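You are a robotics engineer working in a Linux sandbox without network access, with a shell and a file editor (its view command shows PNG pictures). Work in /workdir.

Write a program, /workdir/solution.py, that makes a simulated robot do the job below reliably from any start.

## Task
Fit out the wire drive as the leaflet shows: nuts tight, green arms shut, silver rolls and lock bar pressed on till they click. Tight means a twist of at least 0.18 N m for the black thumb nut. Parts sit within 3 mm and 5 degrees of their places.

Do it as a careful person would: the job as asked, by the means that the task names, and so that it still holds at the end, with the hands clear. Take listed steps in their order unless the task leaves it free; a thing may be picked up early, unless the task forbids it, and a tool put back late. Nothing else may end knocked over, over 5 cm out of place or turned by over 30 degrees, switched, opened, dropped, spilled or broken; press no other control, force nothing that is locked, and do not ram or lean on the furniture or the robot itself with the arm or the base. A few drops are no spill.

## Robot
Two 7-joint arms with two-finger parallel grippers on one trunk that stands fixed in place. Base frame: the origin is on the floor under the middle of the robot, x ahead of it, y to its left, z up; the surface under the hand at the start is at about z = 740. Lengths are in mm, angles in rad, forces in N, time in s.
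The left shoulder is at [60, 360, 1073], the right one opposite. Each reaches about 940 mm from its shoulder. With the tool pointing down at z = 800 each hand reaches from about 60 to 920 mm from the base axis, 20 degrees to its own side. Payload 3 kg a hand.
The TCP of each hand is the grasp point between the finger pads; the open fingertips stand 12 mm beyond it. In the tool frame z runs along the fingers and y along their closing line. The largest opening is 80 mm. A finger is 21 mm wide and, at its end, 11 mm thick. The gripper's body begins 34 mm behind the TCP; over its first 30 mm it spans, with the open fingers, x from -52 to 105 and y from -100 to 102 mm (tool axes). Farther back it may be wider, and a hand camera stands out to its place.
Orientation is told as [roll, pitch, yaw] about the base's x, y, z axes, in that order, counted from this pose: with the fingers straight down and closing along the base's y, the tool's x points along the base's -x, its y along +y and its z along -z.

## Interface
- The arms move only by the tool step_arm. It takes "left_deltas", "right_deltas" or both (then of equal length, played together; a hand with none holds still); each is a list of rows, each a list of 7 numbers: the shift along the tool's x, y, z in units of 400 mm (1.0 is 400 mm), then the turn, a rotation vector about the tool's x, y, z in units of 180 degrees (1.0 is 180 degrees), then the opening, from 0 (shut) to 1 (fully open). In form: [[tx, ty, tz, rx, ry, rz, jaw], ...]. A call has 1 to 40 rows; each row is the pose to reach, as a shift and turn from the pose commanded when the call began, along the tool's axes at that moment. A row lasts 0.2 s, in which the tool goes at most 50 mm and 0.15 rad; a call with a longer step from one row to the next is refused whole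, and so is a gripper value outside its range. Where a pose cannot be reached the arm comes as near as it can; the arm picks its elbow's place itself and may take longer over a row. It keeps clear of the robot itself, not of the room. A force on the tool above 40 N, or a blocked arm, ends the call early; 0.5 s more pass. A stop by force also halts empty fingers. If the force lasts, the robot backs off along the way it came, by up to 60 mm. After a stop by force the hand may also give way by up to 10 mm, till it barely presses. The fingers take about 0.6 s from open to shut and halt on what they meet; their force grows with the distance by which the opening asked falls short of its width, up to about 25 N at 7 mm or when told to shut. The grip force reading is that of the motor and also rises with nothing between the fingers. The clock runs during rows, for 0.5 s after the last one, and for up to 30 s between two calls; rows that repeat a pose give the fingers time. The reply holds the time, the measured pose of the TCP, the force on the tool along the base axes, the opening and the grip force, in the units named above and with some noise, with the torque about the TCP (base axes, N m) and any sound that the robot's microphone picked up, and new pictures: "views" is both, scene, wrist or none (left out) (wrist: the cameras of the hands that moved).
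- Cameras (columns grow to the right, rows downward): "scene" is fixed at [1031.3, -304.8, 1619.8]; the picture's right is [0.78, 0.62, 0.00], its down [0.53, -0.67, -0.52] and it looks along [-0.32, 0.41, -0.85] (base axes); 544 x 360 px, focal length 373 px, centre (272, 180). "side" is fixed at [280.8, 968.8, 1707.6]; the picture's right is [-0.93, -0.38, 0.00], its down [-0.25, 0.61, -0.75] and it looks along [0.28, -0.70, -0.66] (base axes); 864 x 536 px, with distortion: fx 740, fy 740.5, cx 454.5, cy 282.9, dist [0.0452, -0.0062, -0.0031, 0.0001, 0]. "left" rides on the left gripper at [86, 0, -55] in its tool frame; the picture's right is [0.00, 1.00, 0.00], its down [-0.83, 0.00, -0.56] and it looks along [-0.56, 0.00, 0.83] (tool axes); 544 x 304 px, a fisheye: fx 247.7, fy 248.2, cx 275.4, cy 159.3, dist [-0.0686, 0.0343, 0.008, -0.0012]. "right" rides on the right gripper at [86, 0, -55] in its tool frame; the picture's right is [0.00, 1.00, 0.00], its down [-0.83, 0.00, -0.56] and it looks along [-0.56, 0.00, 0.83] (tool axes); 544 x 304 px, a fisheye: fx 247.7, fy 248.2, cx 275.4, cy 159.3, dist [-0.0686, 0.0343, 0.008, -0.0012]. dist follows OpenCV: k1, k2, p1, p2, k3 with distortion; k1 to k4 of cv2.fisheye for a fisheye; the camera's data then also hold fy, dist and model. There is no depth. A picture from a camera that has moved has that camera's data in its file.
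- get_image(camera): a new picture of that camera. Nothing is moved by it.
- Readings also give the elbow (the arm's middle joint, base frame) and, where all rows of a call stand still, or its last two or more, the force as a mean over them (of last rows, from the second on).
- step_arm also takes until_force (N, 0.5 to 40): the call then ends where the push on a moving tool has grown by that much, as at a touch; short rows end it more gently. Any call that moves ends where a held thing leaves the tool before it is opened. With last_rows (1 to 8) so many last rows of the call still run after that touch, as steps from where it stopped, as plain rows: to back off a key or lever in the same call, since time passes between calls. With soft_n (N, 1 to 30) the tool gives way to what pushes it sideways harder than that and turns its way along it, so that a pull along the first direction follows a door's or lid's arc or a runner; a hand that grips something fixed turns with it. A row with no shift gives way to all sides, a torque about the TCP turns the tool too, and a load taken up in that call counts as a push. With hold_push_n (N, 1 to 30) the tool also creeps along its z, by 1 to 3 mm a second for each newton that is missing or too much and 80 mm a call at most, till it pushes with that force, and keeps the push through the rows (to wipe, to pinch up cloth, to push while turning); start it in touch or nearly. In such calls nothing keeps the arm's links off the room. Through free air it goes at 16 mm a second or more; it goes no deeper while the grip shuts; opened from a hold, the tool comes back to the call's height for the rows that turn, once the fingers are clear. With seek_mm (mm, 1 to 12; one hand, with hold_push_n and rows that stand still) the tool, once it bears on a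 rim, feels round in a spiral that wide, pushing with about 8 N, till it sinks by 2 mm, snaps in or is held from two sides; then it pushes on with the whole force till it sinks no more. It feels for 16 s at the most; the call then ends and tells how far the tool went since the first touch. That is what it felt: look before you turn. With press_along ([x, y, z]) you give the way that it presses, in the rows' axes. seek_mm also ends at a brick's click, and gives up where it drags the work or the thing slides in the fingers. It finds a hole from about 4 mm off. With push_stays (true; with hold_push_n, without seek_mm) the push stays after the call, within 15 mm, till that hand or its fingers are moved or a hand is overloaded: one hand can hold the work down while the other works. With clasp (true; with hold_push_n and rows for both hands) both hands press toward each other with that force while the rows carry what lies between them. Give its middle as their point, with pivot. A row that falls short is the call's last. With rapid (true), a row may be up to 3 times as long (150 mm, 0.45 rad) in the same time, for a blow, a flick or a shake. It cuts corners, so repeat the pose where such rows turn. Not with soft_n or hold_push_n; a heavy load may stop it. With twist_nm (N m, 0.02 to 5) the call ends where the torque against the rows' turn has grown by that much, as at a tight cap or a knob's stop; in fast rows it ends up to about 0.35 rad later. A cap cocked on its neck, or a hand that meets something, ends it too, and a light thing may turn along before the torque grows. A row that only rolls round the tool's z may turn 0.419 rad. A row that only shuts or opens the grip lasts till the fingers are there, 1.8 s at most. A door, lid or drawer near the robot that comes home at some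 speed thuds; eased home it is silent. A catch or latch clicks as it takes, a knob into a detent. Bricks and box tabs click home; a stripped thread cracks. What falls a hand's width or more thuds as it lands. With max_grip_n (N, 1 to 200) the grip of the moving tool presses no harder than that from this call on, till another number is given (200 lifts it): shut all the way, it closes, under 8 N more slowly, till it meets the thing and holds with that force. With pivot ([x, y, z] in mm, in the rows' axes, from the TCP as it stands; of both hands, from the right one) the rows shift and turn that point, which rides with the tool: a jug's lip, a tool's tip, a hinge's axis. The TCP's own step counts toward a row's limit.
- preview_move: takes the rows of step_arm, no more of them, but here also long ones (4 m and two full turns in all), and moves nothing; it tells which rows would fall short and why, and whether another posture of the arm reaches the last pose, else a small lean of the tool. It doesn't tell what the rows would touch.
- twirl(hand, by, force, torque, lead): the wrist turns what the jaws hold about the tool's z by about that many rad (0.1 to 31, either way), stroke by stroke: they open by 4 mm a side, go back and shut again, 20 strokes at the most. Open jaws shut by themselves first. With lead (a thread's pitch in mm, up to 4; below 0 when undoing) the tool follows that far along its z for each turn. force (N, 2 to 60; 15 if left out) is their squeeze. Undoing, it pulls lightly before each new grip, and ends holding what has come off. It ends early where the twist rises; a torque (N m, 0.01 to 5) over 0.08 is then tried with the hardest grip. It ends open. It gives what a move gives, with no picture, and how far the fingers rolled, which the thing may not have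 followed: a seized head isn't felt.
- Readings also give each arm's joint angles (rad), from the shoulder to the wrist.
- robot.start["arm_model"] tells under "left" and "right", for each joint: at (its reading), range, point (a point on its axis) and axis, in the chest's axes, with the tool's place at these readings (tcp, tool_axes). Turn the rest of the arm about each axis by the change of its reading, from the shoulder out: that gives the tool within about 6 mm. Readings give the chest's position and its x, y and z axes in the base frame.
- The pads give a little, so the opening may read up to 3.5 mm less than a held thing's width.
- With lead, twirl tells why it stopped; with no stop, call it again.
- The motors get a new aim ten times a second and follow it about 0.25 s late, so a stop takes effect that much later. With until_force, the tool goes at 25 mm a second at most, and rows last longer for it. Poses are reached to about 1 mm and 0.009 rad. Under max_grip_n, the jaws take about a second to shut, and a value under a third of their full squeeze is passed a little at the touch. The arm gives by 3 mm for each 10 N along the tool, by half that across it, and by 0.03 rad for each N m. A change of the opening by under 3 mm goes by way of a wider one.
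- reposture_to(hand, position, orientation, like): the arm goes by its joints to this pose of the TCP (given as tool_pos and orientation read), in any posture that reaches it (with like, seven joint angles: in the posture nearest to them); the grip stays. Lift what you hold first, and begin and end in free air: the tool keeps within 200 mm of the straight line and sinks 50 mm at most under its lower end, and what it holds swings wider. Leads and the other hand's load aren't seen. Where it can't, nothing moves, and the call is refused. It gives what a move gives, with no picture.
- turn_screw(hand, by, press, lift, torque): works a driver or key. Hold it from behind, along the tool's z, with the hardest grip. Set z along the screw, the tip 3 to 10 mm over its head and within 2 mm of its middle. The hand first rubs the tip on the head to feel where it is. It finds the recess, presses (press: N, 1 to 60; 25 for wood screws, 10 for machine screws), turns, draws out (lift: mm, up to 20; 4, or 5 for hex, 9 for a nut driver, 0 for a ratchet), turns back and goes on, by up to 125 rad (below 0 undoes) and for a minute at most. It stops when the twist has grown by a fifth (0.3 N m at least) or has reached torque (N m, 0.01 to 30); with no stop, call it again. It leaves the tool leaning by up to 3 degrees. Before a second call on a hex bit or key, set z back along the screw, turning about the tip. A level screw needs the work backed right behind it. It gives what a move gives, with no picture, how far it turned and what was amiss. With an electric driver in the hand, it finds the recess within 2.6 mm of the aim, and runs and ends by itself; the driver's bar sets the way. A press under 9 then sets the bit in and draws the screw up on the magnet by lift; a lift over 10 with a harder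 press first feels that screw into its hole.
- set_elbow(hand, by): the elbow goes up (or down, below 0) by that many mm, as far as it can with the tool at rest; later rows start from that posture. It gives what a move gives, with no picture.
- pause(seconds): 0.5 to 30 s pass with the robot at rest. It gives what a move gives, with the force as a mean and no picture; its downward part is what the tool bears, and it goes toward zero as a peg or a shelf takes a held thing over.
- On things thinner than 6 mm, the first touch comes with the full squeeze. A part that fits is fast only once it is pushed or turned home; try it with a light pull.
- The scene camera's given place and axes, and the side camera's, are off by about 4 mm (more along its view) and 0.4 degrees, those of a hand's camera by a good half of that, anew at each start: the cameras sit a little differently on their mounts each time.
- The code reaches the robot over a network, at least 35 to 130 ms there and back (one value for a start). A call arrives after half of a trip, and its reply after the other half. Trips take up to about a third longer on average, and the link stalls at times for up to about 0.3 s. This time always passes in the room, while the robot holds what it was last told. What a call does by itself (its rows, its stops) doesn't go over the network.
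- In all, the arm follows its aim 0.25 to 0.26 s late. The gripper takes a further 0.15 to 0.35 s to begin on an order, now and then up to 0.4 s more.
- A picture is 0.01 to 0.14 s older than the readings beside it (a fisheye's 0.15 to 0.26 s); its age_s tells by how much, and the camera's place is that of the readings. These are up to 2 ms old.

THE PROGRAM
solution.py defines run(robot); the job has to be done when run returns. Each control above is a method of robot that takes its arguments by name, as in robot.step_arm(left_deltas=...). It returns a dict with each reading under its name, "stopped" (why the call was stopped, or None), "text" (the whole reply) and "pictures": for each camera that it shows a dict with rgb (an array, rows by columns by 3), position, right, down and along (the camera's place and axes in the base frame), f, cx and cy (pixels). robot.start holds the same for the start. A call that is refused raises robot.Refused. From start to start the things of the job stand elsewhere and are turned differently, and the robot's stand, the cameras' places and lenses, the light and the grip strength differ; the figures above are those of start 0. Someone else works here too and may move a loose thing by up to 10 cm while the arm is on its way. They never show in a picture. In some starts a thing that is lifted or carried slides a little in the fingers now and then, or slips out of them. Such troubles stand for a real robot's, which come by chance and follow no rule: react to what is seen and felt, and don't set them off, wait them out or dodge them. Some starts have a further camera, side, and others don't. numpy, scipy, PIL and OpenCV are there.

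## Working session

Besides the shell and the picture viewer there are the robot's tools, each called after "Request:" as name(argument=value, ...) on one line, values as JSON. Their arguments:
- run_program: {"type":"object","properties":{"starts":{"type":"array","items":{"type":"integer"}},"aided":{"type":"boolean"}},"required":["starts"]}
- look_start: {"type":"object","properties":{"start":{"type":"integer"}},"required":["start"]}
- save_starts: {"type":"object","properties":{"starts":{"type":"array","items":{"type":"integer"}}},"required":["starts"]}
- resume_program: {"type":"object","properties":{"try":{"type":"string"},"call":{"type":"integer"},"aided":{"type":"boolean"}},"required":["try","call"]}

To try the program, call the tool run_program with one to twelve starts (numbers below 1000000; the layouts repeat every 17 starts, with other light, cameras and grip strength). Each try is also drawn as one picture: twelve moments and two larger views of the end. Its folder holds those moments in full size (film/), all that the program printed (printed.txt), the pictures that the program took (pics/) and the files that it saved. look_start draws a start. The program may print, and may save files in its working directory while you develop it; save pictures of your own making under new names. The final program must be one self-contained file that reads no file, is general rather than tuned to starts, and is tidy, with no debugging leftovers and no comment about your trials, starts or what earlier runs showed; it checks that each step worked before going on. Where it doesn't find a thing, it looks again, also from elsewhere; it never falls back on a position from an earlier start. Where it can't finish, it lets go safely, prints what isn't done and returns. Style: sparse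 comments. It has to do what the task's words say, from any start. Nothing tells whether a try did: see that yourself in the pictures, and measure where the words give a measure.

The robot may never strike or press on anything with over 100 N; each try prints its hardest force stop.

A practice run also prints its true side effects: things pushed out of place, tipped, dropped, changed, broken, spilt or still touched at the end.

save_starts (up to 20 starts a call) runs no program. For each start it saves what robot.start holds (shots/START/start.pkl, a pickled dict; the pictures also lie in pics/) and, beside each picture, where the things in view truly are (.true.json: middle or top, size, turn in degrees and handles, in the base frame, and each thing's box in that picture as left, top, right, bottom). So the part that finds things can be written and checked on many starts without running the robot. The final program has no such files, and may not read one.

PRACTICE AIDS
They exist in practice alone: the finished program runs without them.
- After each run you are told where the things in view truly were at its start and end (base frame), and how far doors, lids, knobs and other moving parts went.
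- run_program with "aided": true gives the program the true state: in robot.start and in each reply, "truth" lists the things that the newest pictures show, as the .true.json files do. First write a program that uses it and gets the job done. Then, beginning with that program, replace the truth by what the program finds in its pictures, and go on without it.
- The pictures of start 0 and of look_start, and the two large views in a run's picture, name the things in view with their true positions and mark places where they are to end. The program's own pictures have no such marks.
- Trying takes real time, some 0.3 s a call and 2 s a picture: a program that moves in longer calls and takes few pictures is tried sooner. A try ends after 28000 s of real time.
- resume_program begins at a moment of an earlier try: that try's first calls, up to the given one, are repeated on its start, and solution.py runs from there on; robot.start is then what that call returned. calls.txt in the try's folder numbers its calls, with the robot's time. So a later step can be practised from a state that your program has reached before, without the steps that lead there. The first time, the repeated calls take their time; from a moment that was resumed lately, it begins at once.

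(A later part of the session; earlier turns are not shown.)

```bash
cd /workdir; cat src/b_vision.py src/c_stray.py src/d_hand.py
```

```text
# ---------------------------------------------------------------- pictures

# The bench's light blue as log(R/G), log(B/G); each camera's cast is measured against it.
BENCH_TINT = np.array([-0.21, 0.13])


class Camera:
    """A hand's fisheye camera; mount is its pose in the tool frame."""

    def __init__(self, picture, tool):
        self.focal = np.array([picture['f'], picture.get('fy', picture['f'])])
        self.centre = np.array([picture['cx'], picture['cy']])
        self.distortion = np.asarray(picture['dist'], float)
        pose = frame(*picture['position'])
        pose[:3, :3] = Rotation.from_matrix(
            np.array([picture['right'], picture['down'], picture['along']]).T).as_matrix()
        self.mount = inverse(tool) @ pose
        self.bench_tint = None
        self.shape = picture['rgb'].shape[:2]
        self.pixels = np.indices(self.shape)[::-1].transpose(1, 2, 0)
        self.rays = self.rays_through(self.pixels)
        self.in_lens = length(self.pixels - self.centre) < 255

    def bend(self, angle):
        return angle * np.polyval([*self.distortion[::-1], 1], angle ** 2)

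    def rays_through(self, pixels):
        flat = (pixels - self.centre) / self.focal
        radius = length(flat) + 1e-9
        table = np.linspace(0, 1.5, 600)
        angle = np.interp(radius, self.bend(table), table)
        return np.concatenate([flat * (np.sin(angle) / radius)[..., None],
                               np.cos(angle)[..., None]], -1)

    def project(self, points):
        radius = length(points[..., :2]) + 1e-9
        angle = np.minimum(np.arctan2(radius, points[..., 2]), 1.6)
        return points[..., :2] * (self.bend(angle) / radius)[..., None] * self.focal + self.centre


class View:
    def __init__(self, camera, rgb, tool, opening):
        self.camera, self.tool = camera, tool
        self.image = cv2.GaussianBlur(rgb.astype(np.float32), (0, 0), 0.7)
        own = np.zeros(camera.shape, np.uint8)
        for side in (1, -1):
            pad = lattice((-11, 11), (0, 13), (-9, 13))
            root = np.r_[lattice((-11, 11), (6, 13), (-8,)), lattice((-13, 13), (10, 27), (-22, -34))]
            for piece in (pad, root):
                self.paint(own, apply(tool, (piece + [0, opening / 2 - 0.5, 0]) * [1, side, 1]))
        self.clear = camera.in_lens & (grow(own, 2) == 0)
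        self.clear[int(0.9 * camera.shape[0]):] = False

    @property
    def pose(self):
        return self.tool @ self.camera.mount

    @property
    def eye(self):
        return self.pose[:3, 3]

    @cached_property
    def dots(self):
        """How much darker than their surroundings small spots are."""
        depth = cv2.morphologyEx(np.log(self.image.mean(2) + 3), cv2.MORPH_BLACKHAT, np.ones((11, 11)))
        return grow(depth, 2) * self.clear

    def project(self, points):
        return self.camera.project(apply(inverse(self.pose), points))

    def on_level(self, pixels, z):
        rays = self.camera.rays_through(np.asarray(pixels, float)) @ self.pose[:3, :3].T
        return self.eye + rays * ((z - self.eye[2]) / np.minimum(rays[..., 2:], -1e-3))

    def sample(self, image, points):
        """The image's values where the points are seen, 0 outside the picture."""
        pixels = self.project(points)
        return ndimage.map_coordinates(image, np.moveaxis(pixels, -1, 0)[::-1], order=0)

    def paint(self, canvas, points, origin=0):
        hull = cv2.convexHull(np.round((self.project(points) - origin) * 16).astype(np.int32))
        cv2.fillConvexPoly(canvas, hull, 1, shift=4)

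    def cover(self, bodies):
        canvas = np.zeros(self.camera.shape, np.uint8)
        for shapes, pose in bodies:
            for shape in shapes:
                sides = [shape.corners]
                if length(shape.sides).max() > 50:
                    steps = np.tile(shape.sides, (2, 1)) @ np.eye(2, 3)
                    sides = [shape.corners + steps * k / 6 for k in range(6)]
                self.paint(canvas, apply(pose, np.vstack(sides)))
        return canvas

    def colours(self):
        """Masks by colour name; shadows keep the bench's tint, so they count as bench."""
        logs = np.log(self.image + 3)
        tint = np.dstack([logs[..., 0] - logs[..., 1], logs[..., 2] - logs[..., 1]])
        light = self.image.mean(2)
        if self.camera.bench_tint is None:
            lit = tint[self.clear & (light > np.percentile(light, 50))]
            lit = lit[lit[:, 1] - lit[:, 0] > np.percentile(lit[:, 1] - lit[:, 0], 95) - 0.12]
            self.camera.bench_tint = np.median(lit, 0)
        white = self.camera.bench_tint - BENCH_TINT
        red, blue = np.moveaxis(tint - white, 2, 0)
        soft = cv2.GaussianBlur(tint, (0, 0), 0.8) - white
        blueness = soft @ BENCH_TINT / (BENCH_TINT @ BENCH_TINT)
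        masks = {'bench': (blueness > 0.5) & (length(soft - BENCH_TINT) < 0.22) & (light > 8)}
        lit = light[masks['bench'] & self.clear]
        level = np.percentile(lit, 60) if lit.size > 500 else np.percentile(light, 80)
        bright = self.image.max(2) > 0.2 * level
        masks['red'] = bright & (red > 0.5) & (blue > -0.5 * red)
        masks['blue'] = bright & (blue - red > 0.8) & (blue > 0.15)
        masks['green'] = bright & (red < -0.28) & (blue < -0.2)
        masks['yellow'] = bright & (blue < -0.24) & (red > -0.13) & ~masks['red']
        grey = (blueness <= 0.5) & ~(masks['red'] | masks['green'] | masks['yellow'])
        masks['dark'], masks['pale'] = grey & (light < 0.72 * level), grey & (light > 0.52 * level)
        glare = masks['pale'] & (self.image[..., :2].min(2) > min(215, 1.25 * level))
        creamy = (self.image[..., :2].min(2) > 225) & (np.maximum(blue, tint[..., 1]) < -0.08)
        masks['gold'] = ndimage.binary_propagation(masks['yellow'] | creamy, mask=glare)
        return {name: mask & self.clear for name, mask in masks.items()}


def grow(mask, radius):
    size = 2 * radius + 1
    return cv2.dilate(mask.astype(np.uint8) if mask.dtype == bool else mask,
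                      cv2.getStructuringElement(cv2.MORPH_ELLIPSE, (size, size)))


def hidden(points, eye, bodies):
    result = np.zeros(len(points), bool)
    for shapes, pose in bodies:
        back = inverse(pose)
        local, local_eye = apply(back, points), apply(back, eye)
        for shape in shapes:
            if shape.solid:
                result |= shape.hides(local, local_eye)
    return result


def nearest_edges(image, pixels, normals, reach):
    """Offset and strength of the clearest edge along each normal."""
    steps = np.arange(-reach - 1, reach + 1.01, 0.5)
    profile = 0
    for aside in (-1, 0, 1):
        start = pixels + aside * normals[:, ::-1] * [-1, 1]
        where = (start[:, None] + normals[:, None] * steps[:, None]).astype(np.float32)
        profile = profile + cv2.remap(image, where[..., 0], where[..., 1], cv2.INTER_CUBIC) / 3
    slope = length(profile[:, 2:] - profile[:, :-2])
    before, here, after = slope[:, :-2], slope[:, 1:-1], slope[:, 2:]
    steps = steps[2:-2]
    merit = np.sqrt(here) * ((here >= after) & (here > before)) * np.exp(-(steps / reach) ** 2)
    best = np.arange(len(pixels)), merit.argmax(1)
    curve = np.minimum(before[best] - 2 * here[best] + after[best], -1e-6)
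    offset = steps[best[1]] + 0.5 * np.clip(0.5 * (before[best] - after[best]) / curve, -0.5, 0.5)
    return offset, here[best] * (merit[best] > 0)


def match_edges(view, bodies, others, reach):
    """Pairs model edge points with picture edges: body index, point, pixel, normal, weight."""
    index, local, world = [], [], []
    for k, (shapes, pose) in enumerate(bodies):
        spacing = max(1.5, length(view.eye - pose[:3, 3]) / 90)
        for shape in shapes:
            rows = shape.edge_points(apply(inverse(pose), view.eye), spacing)
            ends = np.stack([apply(pose, rows[:, :3]), apply(pose, rows[:, :3] + rows[:, 3:])], 1)
            seen = view.sample(view.clear, ends[:, 0])
            seen[seen] = ~hidden(ends[seen, 0], view.eye, bodies + others)
            index += [k] * seen.sum()
            local.append(rows[seen, :3])
            world.append(ends[seen])
    if len(index) < 8:
        return None
    pixels = view.project(np.vstack(world))
    along = pixels[:, 1] - pixels[:, 0]
    normals = along[:, ::-1] * [1, -1] / (length(along)[:, None] + 1e-9)
    offset, strength = nearest_edges(view.image, pixels[:, 0], normals, reach)
    return (np.array(index), np.vstack(local), pixels[:, 0] + normals * offset[:, None], normals,
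            np.clip((strength - 2) / 10, 0, 1))


def align(views, model, slack, reaches, others=()):
    """Fits the parameters of model(x) -> bodies to the edges in the views.

    The parameters start at 0 and slack tells how far each may be off. Returns them with
    the share of the model's edges that lie on an edge of the pictures.
    """
    x, share = np.zeros(len(slack)), 0.0
    for reach in reaches:
        bodies = model(x)
        matches = [(view, match_edges(view, bodies, list(others), reach)) for view in views]
        matches = [(view, match) for view, match in matches if match]
        if not matches:
            return x, 0.0

        def misses(x):
            poses = np.array([pose for _, pose in model(x)])
            result = []
            for view, (index, points, pixels, normals, _) in matches:
                world = np.einsum('nij,nj->ni', poses[index, :3, :3], points) + poses[index, :3, 3]
                result.append(((view.project(world) - pixels) * normals).sum(1))
            return np.concatenate(result)

        def residuals(x):
            miss = misses(x) / scale
            return np.r_[weights * scale * np.sign(miss) * np.sqrt(np.log1p(miss ** 2)), x / slack]

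        weights, scale = np.concatenate([match[4] for _, match in matches]), reach / 4
        x = least_squares(residuals, x, x_scale=slack, max_nfev=8).x
        share = np.mean((np.abs(misses(x)) < 1) * np.minimum(1, 3 * weights))
    model(x)
    return x, share


def align_part(views, kind, pose, slack, others, reaches=(5, 3, 2), axes=np.eye(3)):
    """Fits one part; slack gives its play along and about the axes. Returns pose and share."""
    free = np.flatnonzero(slack)

    def placed(x):
        return turned(pose, *(x @ np.eye(6)[free]).reshape(2, 3) @ axes.T)

    x, share = align(views, lambda x: [(kind.shapes, placed(x))], np.array(slack, float)[free], reaches, others)
    return placed(x), share


# ---------------------------------------------------------------- parts that have fallen

LYING = [frame(), frame(roll=PI), frame(pitch=PI / 2), frame(roll=PI / 2)]
HOLE_HEIGHT = -5


def laid_down(kind, pose, level):
    """The nearest pose in which the part lies flat at this level."""
    up = pose[2, :3]
    axis = np.argmax(np.abs(up))
    face = np.eye(3)[axis] * np.sign(up[axis])
    if kind.round:
        face = np.array([0, 0, np.sign(up[2])]) if abs(up[2]) > 0.7 else up * [1, 1, 0]
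    flat = turned(pose, 0, turn_between(pose[:3, :3] @ face, (0, 0, 1)))
    flat[2, 3] += level - apply(flat, kind.corners)[:, 2].min()
    return flat


class Evidence:
    """What a view tells of a part in an unknown pose: pixels count for it or against it."""

    def __init__(self, scene, view, kind):
        self.view, self.kind = view, kind
        masks, light = view.colours(), view.image.mean(2)
        drive = grow(view.cover(scene.drive_bodies()), 2) > 0
        plate = (view.cover([(DRIVE[:1], scene.drive)]) > 0) & view.clear
        known = grow(view.cover([part.body for part in scene.parts()] + scene.leaflet), 2) > 0
        scene.note_free(view, masks['bench'] & ~drive)
        beyond = ~drive & ~map_value(scene.extent(), view.on_level(view.camera.pixels, scene.bench))
        bench = light[masks['bench']]
        masks['dark'] |= light < 0.3 * np.median(bench if bench.size else light)
        grey = np.median(light[plate]) if plate.any() else 0
        masks['dark'] &= ~drive | plate & (light < 0.5 * grey)
        masks['pale'] &= ~drive | plate & (light > 1.3 * grey)
        fittings = (grow(view.cover([(DRIVE[3:], scene.drive)]), 1) > 0) & (kind.colour == 'pale')
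        against = np.where(plate, -0.6, np.where(drive, -0.2, -1.0))
        if kind.colour == 'pale':
            # In the hand's shadow a pale part looks dark.
            against[masks['dark'] & ~drive & ~beyond] = 0
        if kind is SILVER:
            # From some sides bare metal is as grey as the plate.
            against[drive & (light > 0.7 * grey) & ~masks['green'] & ~masks['bench']] = 0
        favour, counted = (1 - 0.7 * fittings) * ~beyond, view.clear & ~known
        self.weights = {colour: np.float32(np.where(masks[colour], favour, against) * counted)
                        for colour in kind.coats}
        self.votes = np.max(list(self.weights.values()), 0)
        self.plate, self.beside = plate, masks['bench'] | drive | known | beyond

    def spots(self, scene):
        """Places of blobs that could be the part."""
        labels, count = ndimage.label(ndimage.binary_opening(self.votes > 0.5, iterations=2))
        for blob in (labels == k + 1 for k in range(count)):
            level = scene.drive[2, 3] if self.plate[blob].mean() > 0.5 else scene.bench
            spot = self.view.on_level(np.argwhere(blob).mean(0)[::-1], level + 10)
            distance = length(spot - self.view.eye)
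            area = blob.sum() * (distance / self.view.camera.focal[0]) ** 2
            rim = (grow(blob, 6) > grow(blob, 2)) & self.view.clear
            if distance < 420 and 150 < area < 3 * np.prod(sorted(self.kind.size)[1:]):
                if self.beside[rim].mean() > 0.5:
                    yield spot

    def support(self, pose):
        """The sum of the weights under the part's silhouette, and its area, both in mm2."""
        eye = apply(inverse(pose), self.view.eye)
        layers = sorted(zip(self.kind.shapes, self.kind.coats),
                        key=lambda layer: abs((layer[0].low + layer[0].high) / 2 - eye[2]))
        origin = np.round(self.view.project(pose[:3, 3])) - 80
        taken, total = np.zeros((161, 161), np.uint8), 0.0
        for shape, colour in layers:
            before = taken.copy()
            self.view.paint(taken, apply(pose, shape.corners), origin)
            rows, cols = np.nonzero(taken > before)
            total += ndimage.map_coordinates(self.weights[colour], [rows + origin[1], cols + origin[0]], order=0).sum()
        return np.array([total, taken.sum()]) * (length(eye) / self.view.camera.focal[0]) ** 2


def climb(merit, pose, steps):
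    best = merit(pose)
    for shift, turn in steps:
        moves = [move for move in np.diag(np.repeat([shift, turn], 3)) if move.any()]
        for _ in range(8):
            start = best
            for move, sign in itertools.product(moves, (1, -1)):
                trial = turned(pose, sign * move[:3], sign * move[3:])
                if (value := merit(trial)) > best:
                    best, pose = value, trial
            if best == start:
                break
    return best, pose


def hole_shows(view, pose):
    """How plainly the view shows the wire hole of a guide in this pose."""
    side = np.sign(pose[:3, 0] @ (view.eye - pose[:3, 3]))
    hole = apply(pose, (12 * side, 0, HOLE_HEIGHT))
    facing = side * pose[:3, 0] @ (view.eye - hole) / length(view.eye - hole)
    return (facing > 0.2) * view.sample(view.dots, hole[None])[0]


def fit_stray(scene, views, kind, spot):
    """The best pose for a part that lies anyhow near the spot."""
    clues = [Evidence(scene, view, kind) for view in views]
    grid = lattice(range(-45, 46, 3), range(-45, 46, 3), range(6, 76, 3)) + [*spot[:2], scene.bench]
    votes = sum(clue.view.sample(cv2.blur(clue.votes, (15, 15)), grid) for clue in clues)
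    middle = grid[np.argmax(ndimage.uniform_filter(votes.reshape(31, 31, -1), 3))]

    def merit(pose):
        return sum(clue.support(pose)[0] for clue in clues)

    def refined(guess, slack=(3, 3, 3, 0.2, 0.2, 0.2), reaches=(5, 3, 2), bonus=0.0):
        pose, share = align_part(views, kind, guess, slack, scene.bodies(), reaches)
        total, area = sum(clue.support(pose) for clue in clues)
        depths = scene.intrusion(apply(pose, kind.filling))
        overlap = max(depths.max() - 3, 0) / 20 + 3 * max(np.mean(depths > 0) - 0.3, 0)
        return Part(kind, pose, (total / max(area, 1) + share) / 2 + bonus - overlap, tumbled=True)

    if kind.round:
        starts = LYING[:1 + (kind is NUT)] + [frame(yaw=k * PI / 4) @ LYING[2] for k in range(8 if kind is NUT else 4)]
    else:
        starts = [frame(yaw=k * PI / 4) @ lying for k in range(4) for lying in (LYING[0], *LYING[2:])]
    rough = [climb(merit, frame(*middle) @ start, [(5, 0), (3, 0.3)]) for start in starts]
    fits = []
    for _, pose in sorted(rough, key=lambda found: -found[0])[:4]:
        _, pose = climb(merit, pose, [(2, 0.15), (1, 0.07)])
        fits.append(refined(pose))
        for level in (scene.bench, scene.drive[2, 3]):
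            flat = laid_down(kind, pose, level)
            if abs(flat[2, 3] - pose[2, 3]) < 7:
                fits.append(refined(flat, (3, 3, 0, 0, 0, 0.2), bonus=0.06))
    best = max(fits, key=lambda part: part.score)
    best = max(best, refined(best.pose, reaches=(8, 6, 4, 3, 2)), key=lambda part: part.score)
    if kind in GUIDES:
        best.pose = max(best.pose, best.pose @ frame(roll=PI),
                        key=lambda pose: sum(hole_shows(view, pose) for view in views))
    return best


def find_slide(view, load, others):
    """How far a held part has slid along the fingers; None if it isn't seen to be held squarely."""
    def slid(by):
        return view.tool @ frame(z=by) @ load.pose

    if load.kind in GUIDES:
        slides = np.arange(-12, 10.1, 0.5)
        marks = np.array([hole_shows(view, slid(by)) for by in slides])
        slide = np.median(slides[marks > 0.8 * marks.max()]) if marks.max() > 0.3 else None
        return slide if slide is not None and slide > -6 else None
    fits = [align_part([view], load.kind, slid(by), (0.7, 0.7, 3, 0, 0.04, 0), others, axes=view.tool[:3, :3])
            for by in (0, 3, -3, 6, 9)]
    slides = np.array([(pose - slid(0))[:3, 3] @ view.tool[:3, 2] for pose, _ in fits])
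    shares = np.array([share for _, share in fits]) - 0.005 * np.abs(slides)
    return slides[shares.argmax()] if shares.max() > 0.45 else None


# ---------------------------------------------------------------- the arms

def finger_points(opening):
    tips = lattice((-10.5, -5, 0, 5, 10.5), (0, 4, 8, 12), (12,))
    edges = lattice((-10.5, 0, 10.5), (0, 6, 12), (6, 0, -8))
    flare = np.vstack([lattice((-10.5, -5, 0, 5, 10.5), (12 + out,), (-3 - out,)) for out in (4, 8, 13)])
    one = np.vstack([tips, edges, flare]) + [0, opening / 2, 0]
    return np.vstack([one, one * [1, -1, 1]])


def body_points():
    palm = lattice(range(-18, 19, 6), range(-84, 85, 6), (-22.5,))
    body = lattice((-28, -14, 0, 14, 28), range(-99, 100, 6), (-33,))
    mounts = lattice((*range(-50, -29, 7), *range(35, 106, 7)), range(-30, 31, 6), (-33,))
    mounts[:, 2] -= 0.7 * np.maximum(mounts[:, 0] - 75, 0)
    wrist = lattice((-55, 55), (-95, -50, 0, 50, 95), (-110, -160, -210))
    return np.vstack([palm, body, mounts, wrist])


BODY_POINTS = body_points()
HOUSING_POINTS = lattice((-45, -15, 15, 45), (-45, -15, 15, 45), (0, 45, 90, 130))


class Hand:
    UPPER_ARM, FOREARM, WRIST_LENGTH, WRIST_OFFSET = 326.6, 392.8, 207, 88

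    def __init__(self, robot, name):
        self.robot, self.name = robot, name
        self.side = 1 if name == 'left' else -1
        model = robot.start['arm_model'][name]
        self.shoulder = np.add(robot.start['chest position'], model['point'][0])
        self.joint_ranges = model['range']
        self.sounds = ''
        self.read(robot.start)
        self.aim = self.tool
        self.jaw = min(80.0, self.opening)
        self.camera = Camera(robot.start['pictures'][name], self.tool)
        self.load = self.lifted_at = None

    def read(self, reply):
        self.reply, self.stopped = reply, reply['stopped'] or ''
        roll, pitch, yaw = reply[self.name + '_orientation']
        self.tool = frame(*reply[self.name + '_tool_pos'], yaw, pitch, roll) @ TOOL_DOWN
        self.opening = max(0.0, reply[self.name + '_opening'])
        self.force = np.array(reply[self.name + '_wrist_force'])
        self.torque = np.array(reply[self.name + '_ft_torque'])
        self.last_joint = reply[self.name + '_joint angles'][6]
        self.sounds += ''.join(line for line in reply.get('text', '').splitlines() if line.startswith('heard'))

    @property
    def stance(self):
        """The commanded pose, with the yaw counted on from the wrist's angle."""
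        position = self.aim[:3, 3]
        yaw, pitch, roll = Rotation.from_matrix((self.aim @ TOOL_DOWN)[:3, :3]).as_euler('ZYX')
        rough = heading(position - self.shoulder) + self.side * self.last_joint
        return stance_at(*position, rough + wrap(yaw - rough), pitch, roll)

    def wrist(self, stance, forearm=None):
        """The wrist's centre as seen from the shoulder, and the way from there to the tool's axis."""
        along = tool_frame(stance)[:3, 2]
        flange = stance[:3] - self.WRIST_LENGTH * along - self.shoulder
        forearm = flange if forearm is None else forearm
        outward = forearm - along * (forearm @ along)
        outward /= np.copysign(length(outward), outward @ flange)
        return flange - self.WRIST_OFFSET * outward, outward

    def forearm_slope(self, wrist):
        span = length(wrist)
        cosine = (self.FOREARM ** 2 + span ** 2 - self.UPPER_ARM ** 2) / (2 * self.FOREARM * span)
        return np.arcsin(wrist[2] / span) - np.arccos(min(cosine, 1)) - 0.21

    def housing(self, stance):
        """Points of the wrist's housing, which stands out to one side; a straight wrist may swing it lower."""
        along = tool_frame(stance)[:3, 2]
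        wrist, _ = self.wrist(stance)
        for _ in range(3):
            forearm = frame(yaw=heading(wrist), pitch=-self.forearm_slope(wrist))[:3, 0]
            wrist, outward = self.wrist(stance, forearm)
        axes = [along, outward, self.side * np.cross(along, outward)]
        swing = 18 + 150 * max(0.7 - np.arccos(forearm @ along), 0) * length(along[:2])
        return self.shoulder + wrist + HOUSING_POINTS @ axes - [0, 0, swing]

    def reaches(self, stance, spare=2):
        """Checks the arm's length and the two wrist joints, with the elbow up."""
        across, _, along = tool_frame(stance)[:3, :3].T
        wrist, outward = self.wrist(stance)
        if not 220 < length(wrist) < self.UPPER_ARM + self.FOREARM - spare:
            return False
        bend = self.forearm_slope(wrist) - np.arctan2(along[2], along[:2] @ wrist[:2] / length(wrist[:2]))
        rough = stance[3] - heading(wrist)
        twist = rough + wrap(np.arctan2(np.cross(outward, across) @ along, -outward @ across) - rough)
        low, high = self.joint_ranges[6]
        return bend > self.joint_ranges[5][0] + 0.1 and low + 0.2 < self.side * twist < high - 0.25

    def play(self, stances, **options):
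        """Runs one row for each stance; tells whether all of them ran."""
        for first in range(0, len(stances), 24):
            goals = [tool_frame(stance) for stance in stances[first:first + 24]]
            steps = [inverse(self.aim) @ goal for goal in goals]
            rows = [np.r_[step[:3, 3] / 400, rotation_vector(step) / PI, self.jaw / 80].tolist()
                    for step in steps]
            extra = {key: value for key, value in options.items()
                     if key != 'views' or first + 24 >= len(stances)}
            self.read(self.robot.step_arm(**{self.name + '_deltas': rows}, **extra))
            error = inverse(goals[-1]) @ self.tool
            arrived = not self.stopped and length(error[:3, 3]) < 3 and length(rotation_vector(error)) < 0.03
            if arrived and 'hold_push_n' not in options:
                self.aim = goals[-1] @ nudge(0.2 * error[:3, 3], 0.2 * rotation_vector(error))
            else:
                self.aim = self.tool
            if self.load and self.opening < 6:
                kind, self.load = self.load.kind, None
                raise Dropped(kind, self.lifted_at, self.tool[:3, 3])
            if not arrived:
                return False
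        return True

    def move(self, *waypoints, step=40, **options):
        """Goes through the stances in straight lines, easing into each."""
        stances, here = [], self.stance
        for goal in map(np.asarray, waypoints):
            change = goal - here
            count = int(np.ceil(max(length(change[:3]) / step, length(change[3:]) / 0.12, 1e-6)))
            shares = np.arange(1, count + 1) / count
            if step > 10 and length(change[:3]) > 12:
                shares = np.r_[shares[:-1], 1 - 0.4 / count, 1 - 0.1 / count, 1]
            stances += [here + change * share for share in shares]
            here = goal
        if 'views' in options:
            stances.append(here)
        return self.play(stances, **options)

    def stay(self, rows, **options):
        return self.play([self.stance] * rows, **options)

    def set_jaw(self, opening, **options):
        self.jaw = float(np.clip(opening, 0, 80))
        self.stay(3, **options)

    def rise(self, height, step=4, **options):
        return self.move(raised(self.stance, height), step=step, **options)

    def press(self, force, rows=4, **options):
        """Pushes along the fingers, then takes the strain off."""
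        self.stay(rows, hold_push_n=force, **options)
        self.rise(np.clip(0.3 * self.force[2], 0.1, 5))
        self.aim = self.tool

    def view(self):
        """The picture of the last call, or else a new one."""
        if self.name not in self.reply.get('pictures', {}):
            self.stay(1, views='wrist')
        return View(self.camera, self.reply['pictures'][self.name]['rgb'], self.tool, self.opening)

    def clearance(self, heights, stance, opening=None, wide=True):
        """How far the hand is above all that lies under it: as it is now, or empty at this opening."""
        tool = tool_frame(stance)
        groups = [(apply(tool, finger_points(opening or max(self.jaw, self.opening))), 0),
                  (apply(tool, BODY_POINTS), 1), (self.housing(stance), 1)]
        if self.load and not opening:
            groups.append((apply(tool @ self.load.pose, self.load.kind.filling), 0))
        return min((points[:, 2] - map_value(heights[margin + wide], points)).min() for points, margin in groups)

    def drawn_in(self, stance, reach=740):
        out = stance[:2] - self.shoulder[:2]
        return np.r_[self.shoulder[:2] + out * min(1, reach / length(out)), stance[2:]]

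    def route(self, start, goal):
        """Corners of a way that stays in reach: leaning tools are drawn in before they turn."""
        if all(self.reaches(stance, 0) for stance in np.linspace(start, goal, 12)[1:-1]):
            return [start, goal]
        first, last = self.drawn_in(start), self.drawn_in(goal)
        upright = [stance_at(*corner[:3], self.side * min(self.side * corner[3], 2.1)) for corner in (first, last)]
        return [start, first, *upright, last, goal]

    def way_to(self, goal, heights):
        """Up, across above everything on the way, and down to the goal."""
        start = self.stance
        if length(goal[:2] - start[:2]) < 6 and length(goal[3:] - start[3:]) < 0.05:
            return [goal]
        corners = self.route(start, goal)
        level = -np.inf
        for here, there in zip(corners, corners[1:]):
            count = 2 + int(length(there[:2] - here[:2]) / 6 + length(there[3:] - here[3:]) / 0.06)
            for stance in np.linspace(here, there, count):
                level = max(level, stance[2] + 9 - self.clearance(heights, stance))
        lifted = [np.r_[corner[:2], max(corner[2], level), corner[3:]] for corner in corners]
        way = [start, *lifted, goal]
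        return [there for here, there in zip(way, way[1:]) if length(there - here) > 0.01]

    def lift_elbow(self):
        self.read(self.robot.set_elbow(hand=self.name, by=250))
        self.aim = self.tool

    def travel(self, goal, heights, **options):
        if abs(goal[4]) > 0.5:
            # The elbow drifts down by itself, and a leaning tool leaves no room for that.
            self.rise(10)
            self.lift_elbow()
            self.move(*self.way_to(raised(goal, 30), heights))
            self.lift_elbow()
        for _ in range(2):
            arrived = self.move(*self.way_to(goal, heights), **options)
            if arrived or self.stopped:
                break
        return arrived
```

```bash
cd /workdir; cat dev.py; cat lg.sh; cat rp.py; ls runs | tail -20
```

```text
# ======== development harness ========
import pickle, time, traceback
np.set_printoptions(precision=1, suppress=True, linewidth=220)
NAMES = {'gold drive roll': GOLD, 'black thumb nut': NUT, 'blue wire guide': BLUE, 'yellow wire guide': YELLOW, 'white wire guide': WHITE, 'silver pressure roll': SILVER, 'red lock bar': BAR}
_SKIP = ('time_s', 'left_', 'right_', 'chest', 'left joints', 'right joints', 'stops so far', 'stopped in')
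RNG = np.random.default_rng(); N_INJECT = 2; FRACTION = (0.0, 0.9)
_W = np.array([0.3, 0.3, 0.3, 0.3, 0.3, 0.5, 0.5, 2, 2, 1.2]); INJECT = [SEATS[i].label for i in sorted(RNG.choice(10, N_INJECT, replace=False, p=_W / _W.sum()))]
LOG = []; CTX = ['']; JOB = []; LINES = []
import builtins, io
def print(*a, **k):
    b = io.StringIO(); builtins.print(*a, file=b); LINES.append(b.getvalue())
    if str(a[0]).startswith(('Not ', 'Traceback', '!!', 'The grasp', 'The wire')): builtins.print(*a)
import inspect, copy
def _where():
    return '>'.join(f.function for f in inspect.stack()[::-1] if f.function not in ('run', '_run', 'do', 'play', '_where', 'call', 'wrapped', '<module>', '<listcomp>') and f.filename == __file__)
def _things(o):
    t = o.get('truth') or []
    return t['things'] if isinstance(t, dict) else t
class Spy:
    def __init__(s, r): s.r = r; s.start = r.start; s.Refused = r.Refused; s.n = 0
    def __getattr__(s, name):
        def call(**kw):
            o = getattr(s.r, name)(**kw); s.n += 1
            h = 'right' if 'right_deltas' in kw or kw.get('hand') == 'right' else 'left'
            w = _where()
            opt = {k: v for k, v in kw.items() if 'deltas' not in k and k != 'hand'}
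            if h + '_tool_pos' in o:
                print(f"#{s.n} {o['time_s']:.0f} {h[0]} {w} {opt or ''} p{o[h+'_tool_pos']} o{o[h+'_orientation']} j{o[h+'_opening']} F{o[h+'_wrist_force']} E{o[h+'_elbow'][2]:.0f}" + (f" T{o[h+'_ft_torque'][2]}" if 'turn_hard' in w else ''), (o['stopped'] or '')[:110], [l[:150] for l in o['text'].split('\n') if not l.startswith(_SKIP)] or '')
            if 'leant' in o.get('text', ''): print('!! LEANT', s.n, w[-40:], [l for l in o['text'].split('\n') if 'leant' in l], o.get(h + '_joint angles'))
            if o.get('pictures') and h in o['pictures'] and h + '_orientation' in o:
                job = JOB[0]; hand = getattr(job, h); r, p, y = o[h + '_orientation']
                tool = frame(*o[h + '_tool_pos'], y, p, r) @ TOOL_DOWN
                sc = job.scene
                LOG.append(dict(n=s.n, where=w, hand=h, pic=o['pictures'][h], tool=tool, opening=o[h + '_opening'], truth=_things(o), mount=hand.camera.mount, tint=hand.camera.bench_tint,
                                load=hand.load and (hand.load.kind.name, hand.load.pose), drive=sc.drive, arms=dict(sc.arm_angles), fitted=[q.label for q in sc.fitted], ctx=CTX[0]))
                if hand.load:
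                    est = (tool @ hand.load.pose)[:3, 3]
                    for t in _things(o):
                        if NAMES.get(t['name']) is hand.load.kind and length(est - t['centre']) < 25:
                            d = tool[:3, :3].T @ (t['centre'] - est)
                            print('!! SLID %d' % s.n if length(d) > 2.6 or t['tilt'] > 3 else '   HELD', t['name'], 'off(tool)', d, 'tilt', t['tilt'])
            if JOB and getattr(JOB[0], h).load and o.get('stopped') and 'force' not in o['stopped'] and 'twist' not in o['stopped'] and 'torque grew' not in o['stopped'] and 'sank' not in o['stopped'] and name == 'step_arm':
                print('!! EVENT', s.n, w[-40:], np.round(o[h + '_tool_pos']), o['stopped'][:70], [(t['name'], t['centre'], t.get('yaw'), t.get('tilt')) for t in _things(s.r.get_image(camera='scene')) if NAMES.get(t['name']) is getattr(JOB[0], h).load.kind])
            return o
        return call
def _wrap(cls, name, after):
    f = getattr(cls, name)
    def wrapped(self, *a, **k):
        r = f(self, *a, **k); after(self, r, *a); return r
    setattr(cls, name, wrapped)
def _noted(sc, found, view):
    T = [t for e in LOG if np.allclose(e['tool'], view.tool) for t in e['truth']]
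    out = []
    for p in found:
        c = [t for t in T if NAMES.get(t['name']) is p.kind and length(p.centre - t['centre']) < 15]
        out.append(f"{p.kind.name.split()[0]} {p.centre[:2]} s{p.score:.2f}" + ((f" e{p.centre[:2] - c[0]['centre'][:2]}" + ('' if p.kind.round else f" {np.degrees(wrap(heading(p.pose[:3,0])-np.radians(c[0]['yaw']),PI)):.0f}d")) if c else ' ?' if T else ''))
    print('   SAW', ' | '.join(out))
_wrap(Scene, 'note', _noted)
_wrap(Scene, 'fit_drive', lambda sc, r, views, *a: print('   DRIVE', np.round(sc.drive[:3, 3], 2).tolist(), round(heading(sc.drive[:3, 0]), 4), {k: round(float(np.degrees(v)), 1) for k, v in sc.arm_angles.items()}, 'share %.2f' % r, 'mount', np.round(views[0].camera.mount[:3, 3], 2).tolist()))
_fs = fit_stray
def fit_stray(scene, views, kind, spot):
    p = _fs(scene, views, kind, spot)
    T = [t for t in LOG[-1]['truth'] + LOG[-2]['truth'] + LOG[-3]['truth'] if NAMES.get(t['name']) is kind and length(p.centre - t['centre']) < 30]
    print('!! EX' if p.score > 0.3 and (not T or length(p.centre - T[0]['centre']) > 3 or p.score < 0.6) else '   EX', LOG[-1]['n'], kind.name.split()[0], '%d %d %d' % tuple(p.centre), 't%.0f' % np.degrees(np.arccos(np.clip(p.pose[2, 2], -1, 1))), 's%.2f' % p.score, ('e%.0f t%d' % (length(p.centre - T[0]['centre']), T[0]['tilt'])) if T else '?')
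    return p
_sl = find_slide
def find_slide(*a):
    r = _sl(*a); print('   LOAD', r); return r
_wrap(Job, 'sits', lambda job, r, seat: print('   SITS' if r else '!! NOT SITTING', seat.label))
_fit = Job.fit
def fit(self, seat):
    CTX[0] = seat.label; print('== FIT', seat.label); return _fit(self, seat)
Job.fit = fit
_ins = Job.insert
MODES = {'over'}; FLIP = ['lock bar']; DONE = set()
def insert(self, seat):
    load = self.left.load
    if 'yaw' in MODES and not seat.kind.round and seat not in DONE:
        load.pose = load.pose @ frame(yaw=PI)
    if 'flip' in MODES and seat.label in FLIP and seat not in DONE:
        DONE.add(seat); load.pose = load.pose @ frame(roll=PI); load.tumbled = True; print('!! FLIP', self.robot.n, seat.label); return False
    if INJECT and seat.label == INJECT[0]:
        INJECT.pop(0); hand = self.left; goal = self.seating_stance(seat); H = self.scene.heights()
        for _ in range(500):
            xy = hand.stance[:2] + RNG.uniform(*FRACTION) * (goal[:2] - hand.stance[:2])
            st = stance_at(*xy, 800, hand.stance[3] + RNG.uniform(-1.5, 1.5), RNG.choice([-0.5, 0.6, 0.9, 1.1]), RNG.uniform(-0.5, 0.5))
            if 'over' in MODES:
                way = hand.stance[:2] - goal[:2]
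                st = stance_at(*(goal[:2] + RNG.uniform(0, 110) * way / length(way)), 800, goal[3] + RNG.uniform(-0.3, 0.3))
            st[2] += max(0, 15 - hand.clearance(H, st))
            if hand.reaches(st, 20) and -3.5 < st[3] < 2.5: break
        self.go(hand, st); load, hand.load = hand.load, None
        print('!! INJECT', self.robot.n, seat.label, st.round(1))
        hand.set_jaw(hand.opening + 8)
        raise Dropped(load.kind, hand.lifted_at, hand.tool[:3, 3])
    return _ins(self, seat)
Job.insert = insert
_th = Job.turn_hard
def turn_hard(self):
    hand = self.left
    def nutyaw(): return [t['yaw'] for t in _things(self.robot.r.get_image(camera='left')) if NAMES.get(t['name']) is NUT and length(hand.tool[:2, 3] - t['centre'][:2]) < 9] if 'torque' in MODES else ''
    y0 = nutyaw(); r = _th(self)
    print('   TWIST', r, 'grip', hand.reply['left_gripper_force'], y0, nutyaw(), hand.sounds if 'crack' in hand.sounds else ''); return r
Job.turn_hard = turn_hard
_sd = Job.set_down
def set_down(self, hand):
    k = hand.load.kind; _sd(self, hand); p = self.scene.loose[-1]
    print('!! SET' if p.tumbled else '   SET', self.robot.n, hand.name[0], k.name.split()[0], '%d %d' % tuple(p.centre[:2]), 't%.0f' % np.degrees(np.arccos(np.clip(p.pose[2, 2], -1, 1))))
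Job.set_down = set_down
_init = Job.__init__
def _ji(self, robot): _init(self, robot); JOB.append(self)
Job.__init__ = _ji
_run = run
def run(robot):
    t0 = time.time()
    try: _run(Spy(robot))
    except Exception: LINES.append(traceback.format_exc()); builtins.print('CRASH', traceback.format_exc()[-220:])
    for e in LOG: e['pic'] = dict(e['pic'], rgb=cv2.imencode('.png', np.ascontiguousarray(e['pic']['rgb']))[1])
    for k in range(0, len(LOG), 100): pickle.dump(LOG[k:k + 100], open('log%d.pkl' % (k // 100), 'wb'))
    open('log.txt', 'w').write(''.join(LINES))
    builtins.print('cpu', round(time.process_time()), 'wall', round(time.time() - t0), 'pics', len(LOG))
#!/bin/sh
# lg.sh rundir from to
sed -n "/^#$2 /,/^#$3 /p" runs/$1/log.txt | sed -e 's/fit>fit>//' -e "s/; the commanded.*\['/ ['/" -e "s/; the comm[a-z ]*//" -e 's/stopped in row \([0-9]*\) (left hand):/@\1/' -e 's/the force on the tool changed by as much as was asked/touch/' -e 's/>travel>move//' -e "s/'//g" | cut -c1-${4:-200}
import sys,pickle,json,glob,time
exec(''.join(open(f).read() for f in sorted(glob.glob('/workdir/src/*.py'))))
np.set_printoptions(precision=2,suppress=True,linewidth=200)
NAMES={'gold drive roll':GOLD,'black thumb nut':NUT,'blue wire guide':BLUE,'yellow wire guide':YELLOW,'white wire guide':WHITE,'silver pressure roll':SILVER,'red lock bar':BAR}
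KN={k.name:k for k in KINDS}
SEATN={s.label:s for s in GOLD_SEATS+NUT_SEATS+GUIDE_SEATS+SILVER_SEATS+[BAR_SEAT]}
def rundir(r): return r if isinstance(r,str) and '/' in r else glob.glob(f'/workdir/runs/{r}')[0] if isinstance(r,str) else glob.glob(f'/workdir/runs/*_start{r}')[-1]
def rundirs(*p): return sorted(d for q in p for d in glob.glob(f'/workdir/runs/{q}_*') if glob.glob(d+'/log*.pkl'))
def load_log(d):
    L=[e for f in sorted(glob.glob(d+'/log*.pkl')) for e in pickle.load(open(f,'rb'))]
    for e in L:
        if e['pic']['rgb'].ndim<3: e['pic']['rgb']=cv2.imdecode(e['pic']['rgb'],1)
    return L
class Run:
    def __init__(s,r):
        s.dir=rundir(r);s.log=load_log(s.dir);s.by={e['n']:e for e in s.log};s.cam={}
        for e in s.log:
            if e['hand'] not in s.cam: s.cam[e['hand']]=Camera(e['pic'],e['tool'])
            if e['tint'] is not None: s.cam[e['hand']].bench_tint=e['tint']
            s.cam[e['hand']].mount=e['mount']
    def view(s,n):
        e=s.by[n];return View(s.cam[e['hand']],e['pic']['rgb'],e['tool'],e['opening'])
    def scene(s,n):
        e=s.by[n];sc=Scene(740);sc.drive=s.log[-1]['drive'];sc.bench=sc.drive[2,3]-40;sc.arm_angles=dict(e['arms'])
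        for l in [l for l in e['fitted'] if l in SEATN]: sc.fitted[SEATN[l]]=Part(SEATN[l].kind,sc.seat_pose(SEATN[l]))
        return sc
def masks_img(view):
    m=view.colours();im=np.zeros(view.image.shape,np.uint8)
    for k,c in dict(bench=(90,130,170),red=(255,0,0),blue=(0,0,255),green=(0,200,0),dark=(110,40,110),pale=(255,255,255),gold=(255,160,0),yellow=(255,255,0)).items(): im[m[k]]=c
    return im
def overlay(view,bodies,z=3,gamma=.75,others=()):
    im=cv2.resize((255*(view.image/255)**gamma).astype(np.uint8),None,fx=z,fy=z,interpolation=cv2.INTER_CUBIC)
    for shapes,pose in bodies:
        for sh in shapes:
            if not sh.edges: continue
            P=apply(pose,sh.edge_points(apply(inverse(pose),view.eye),1.5)[:,:3])
            if not len(P): continue
            for u in (view.project(P[~hidden(P,view.eye,list(bodies)+list(others))])+.5)*z-.5: cv2.circle(im,tuple(int(a*16) for a in u),10,(255,0,255),-1,cv2.LINE_AA,4)
    return im
def crop(im,uv,h,z=1):
    u,v=(np.array(uv)*z).astype(int);h=h*z;im=cv2.copyMakeBorder(im,2*h,2*h,2*h,2*h,0);u=np.clip(u,-h,im.shape[1]-3*h);v=np.clip(v,-h,im.shape[0]-3*h)
    return im[v+h:v+3*h,u+h:u+3*h].copy()
def label(im,t): cv2.putText(im,str(t),(2,13),0,.45,(0,255,0),1);return im
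def sheet(ims,cols,name='a'):
    ims=list(ims);ims+=[ims[0]*0]*(-len(ims)%cols)
    cv2.imwrite(f'/workdir/v/{name}.png',np.ascontiguousarray(np.vstack([np.hstack(ims[i:i+cols]) for i in range(0,len(ims),cols)])[...,::-1]))
class FakeRobot:
    def __init__(s,start=0): s.start=pickle.load(open(f'/workdir/shots/{start}/start.pkl','rb'))
def truth_parts(R):
    T={}
    for e in R.log:
        for t in e['truth']:
            if t['name'] in NAMES: T[tuple(np.round(t['centre']))]=t
    return [Part(NAMES[t['name']],frame(*t['centre'],np.radians(t['yaw']))) for t in T.values()]
def job_from(R,upto=14):
    job=Job(FakeRobot());sc=job.scene=R.scene(R.log[0]['n']);fp=sc.find_parts;sc.find_parts=lambda *a:[]
    for e in R.log:
        if e['n']<upto: sc.note(R.view(e['n']))
    sc.find_parts=fp;sc.loose=truth_parts(R);return job
def map_img(job,part=None,stances=(),z=3):
    sc=job.scene;h=sc.heights()[0]-sc.bench
    im=cv2.applyColorMap(np.clip(h*2.5,0,255).astype(np.uint8),cv2.COLORMAP_VIRIDIS)[...,::-1].copy();im[sc.free&(h<1)]=(90,90,120)
    im=cv2.resize(im,None,fx=z,fy=z,interpolation=0)
    for st,op in stances:
        for P,c in ((finger_points(op),(255,0,0)),(BODY_POINTS,(255,255,255))):
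            for q in ((apply(tool_frame(st),P)[:,:2]-MAP_ORIGIN)/CELL+.5)*z: cv2.circle(im,(int(q[1]),int(q[0])),1,c,-1)
    return im[110*z:340*z,170*z:500*z][::-1,::-1].copy()
def drop_cases(*runs):
    out=[]
    for d in rundirs(*runs):
        R=Run(d);by={}
        for e in R.log:
            if e['ctx'].startswith('drop'): by.setdefault(e['ctx'],[]).append(e)
        for ctx,es in by.items():
            w=ctx.split();k=KN[' '.join(w[1:3])];c=np.array(w[3:],float)
            T=[t for e in es for t in e['truth'] if NAMES.get(t['name']) is k and length(c-t['centre'])<3]
            if T: out.append((R,k,c,T[0],[e['n'] for e in es]))
    return out
def zoom(v,c,h=34,z=3,im=None):
    im=(255*(v.image/255)**.75).astype(np.uint8) if im is None else im
    return cv2.resize(crop(im,v.project(c),h),None,fx=z,fy=z,interpolation=cv2.INTER_CUBIC)
043_start331
043_start332
043_start333
043_start334
043_start335
043_start336
043_start337
043_start338
043_start339
043_start340
043_start341
044_start302
044_start336
044_start353
045_start404
045_start405
045_start406
045_start407
045_start408
045_start409
```

```bash
cd /workdir; for s in 404 405 406 407 408; do echo "=== $s"; grep -n -E '^(!!|Not|The|== FIT)' runs/045_start$s/log.txt | cut -c1-170 | grep -v -E 'FIT (left|right) (gold|thumb)'; done
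```

```text
=== 404
96:The left thumb nut is tight: 0.47 N m
147:The right thumb nut is tight: 0.35 N m
151:== FIT blue guide
166:== FIT white guide
181:== FIT yellow guide
225:== FIT left silver roll
258:== FIT right silver roll
279:!! INJECT 206 right silver roll [720.9 -13.2 850.8   0.3   0.    0. ]
281:The right silver roll slipped out of the fingers
398:!! EX 312 silver 685 144 785 t0 s0.30 ?
599:Not done: right silver roll, lock bar; no silver roll was found within reach
=== 405
51:The grasp of a gold roll failed
115:The left thumb nut is tight: 0.37 N m
165:The right thumb nut is tight: 0.27 N m
169:== FIT blue guide
194:== FIT white guide
211:!! INJECT 154 white guide [723.5   1.8 849.1  -1.4   0.    0. ]
213:The white guide slipped out of the fingers
237:The grasp of a white guide failed
303:Not done: white guide, yellow guide, left silver roll, right silver roll, lock bar, arms shut; no white guide was found within reach
=== 406
84:The left thumb nut is tight: 0.45 N m
112:The right thumb nut is tight: 0.45 N m
116:== FIT blue guide
142:== FIT white guide
159:== FIT yellow guide
166:!! INJECT 113 yellow guide [745.2 121.1 840.5  -1.4   0.    0. ]
168:The yellow guide slipped out of the fingers
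194:!! SET 137 l yellow 805 210 t0
215:== FIT left silver roll
238:!! INJECT 171 left silver roll [717.8  19.1 851.3   0.    0.    0. ]
240:The left silver roll slipped out of the fingers
284:!! EX 211 silver 819 53 785 t180 s0.33 ?
302:!! EX 227 silver 719 21 811 t63 s0.48 e0 t63
341:!! EX 263 silver 717 21 812 t67 s0.47 e1 t68
355:!! SET 276 l silver 686 315 t90
363:!! EX 283 silver 685 315 759 t90 s0.57 e1 t90
376:!! SET 295 l silver 687 311 t90
383:!! EX 301 silver 685 314 759 t90 s0.37 e1 t90
392:!! SET 309 l silver 686 314 t90
399:!! EX 315 silver 688 314 759 t90 s0.58 e1 t90
413:!! SET 328 l silver 685 310 t0
434:== FIT right silver roll
475:== FIT lock bar
505:The wire drive is fitted out
=== 407
106:The left thumb nut is tight: 0.30 N m
158:The right thumb nut is tight: 0.33 N m
162:== FIT blue guide
181:== FIT white guide
198:== FIT yellow guide
239:== FIT left silver roll
262:!! INJECT 197 left silver roll [694.8   8.2 850.7  -0.1   0.    0. ]
264:The left silver roll slipped out of the fingers
286:!! EX 218 silver 810 59 784 t180 s0.32 ?
317:!! EX 246 silver 691 9 826 t1 s0.51 e1 t0
363:!! EX 288 silver 691 9 827 t0 s0.53 e1 t0
377:== FIT right silver roll
386:!! INJECT 304 right silver roll [716.9 -35.1 847.9   0.3   0.    0. ]
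388:The right silver roll slipped out of the fingers
399:!! EX 315 silver 760 -381 758 t90 s0.36 e2 t90
577:Not done: right silver roll, lock bar; no silver roll was found within reach
=== 408
96:The left thumb nut is tight: 0.45 N m
132:The right thumb nut is tight: 0.45 N m
136:== FIT blue guide
151:== FIT white guide
168:== FIT yellow guide
189:== FIT left silver roll
220:== FIT right silver roll
241:!! INJECT 169 right silver roll [726.8  -1.3 853.7  -0.3   0.    0. ]
243:The right silver roll slipped out of the fingers
256:!! EX 182 silver 751 3 799 t36 s0.56 e2 t144
271:!! EX 194 silver 749 3 799 t41 s0.58 e1 t140
285:!! SET 207 l silver 598 0 t0
293:!! EX 214 silver 600 0 746 t0 s0.83 ?
299:!! SLID 219 silver pressure roll off(tool) [ 0.2 -0.1  1. ] tilt 180
307:== FIT lock bar
328:!! INJECT 240 lock bar [760.5  24.4 848.3  -1.6   0.    0. ]
330:The lock bar slipped out of the fingers
400:Not done: lock bar, arms shut; an arm would not shut
```

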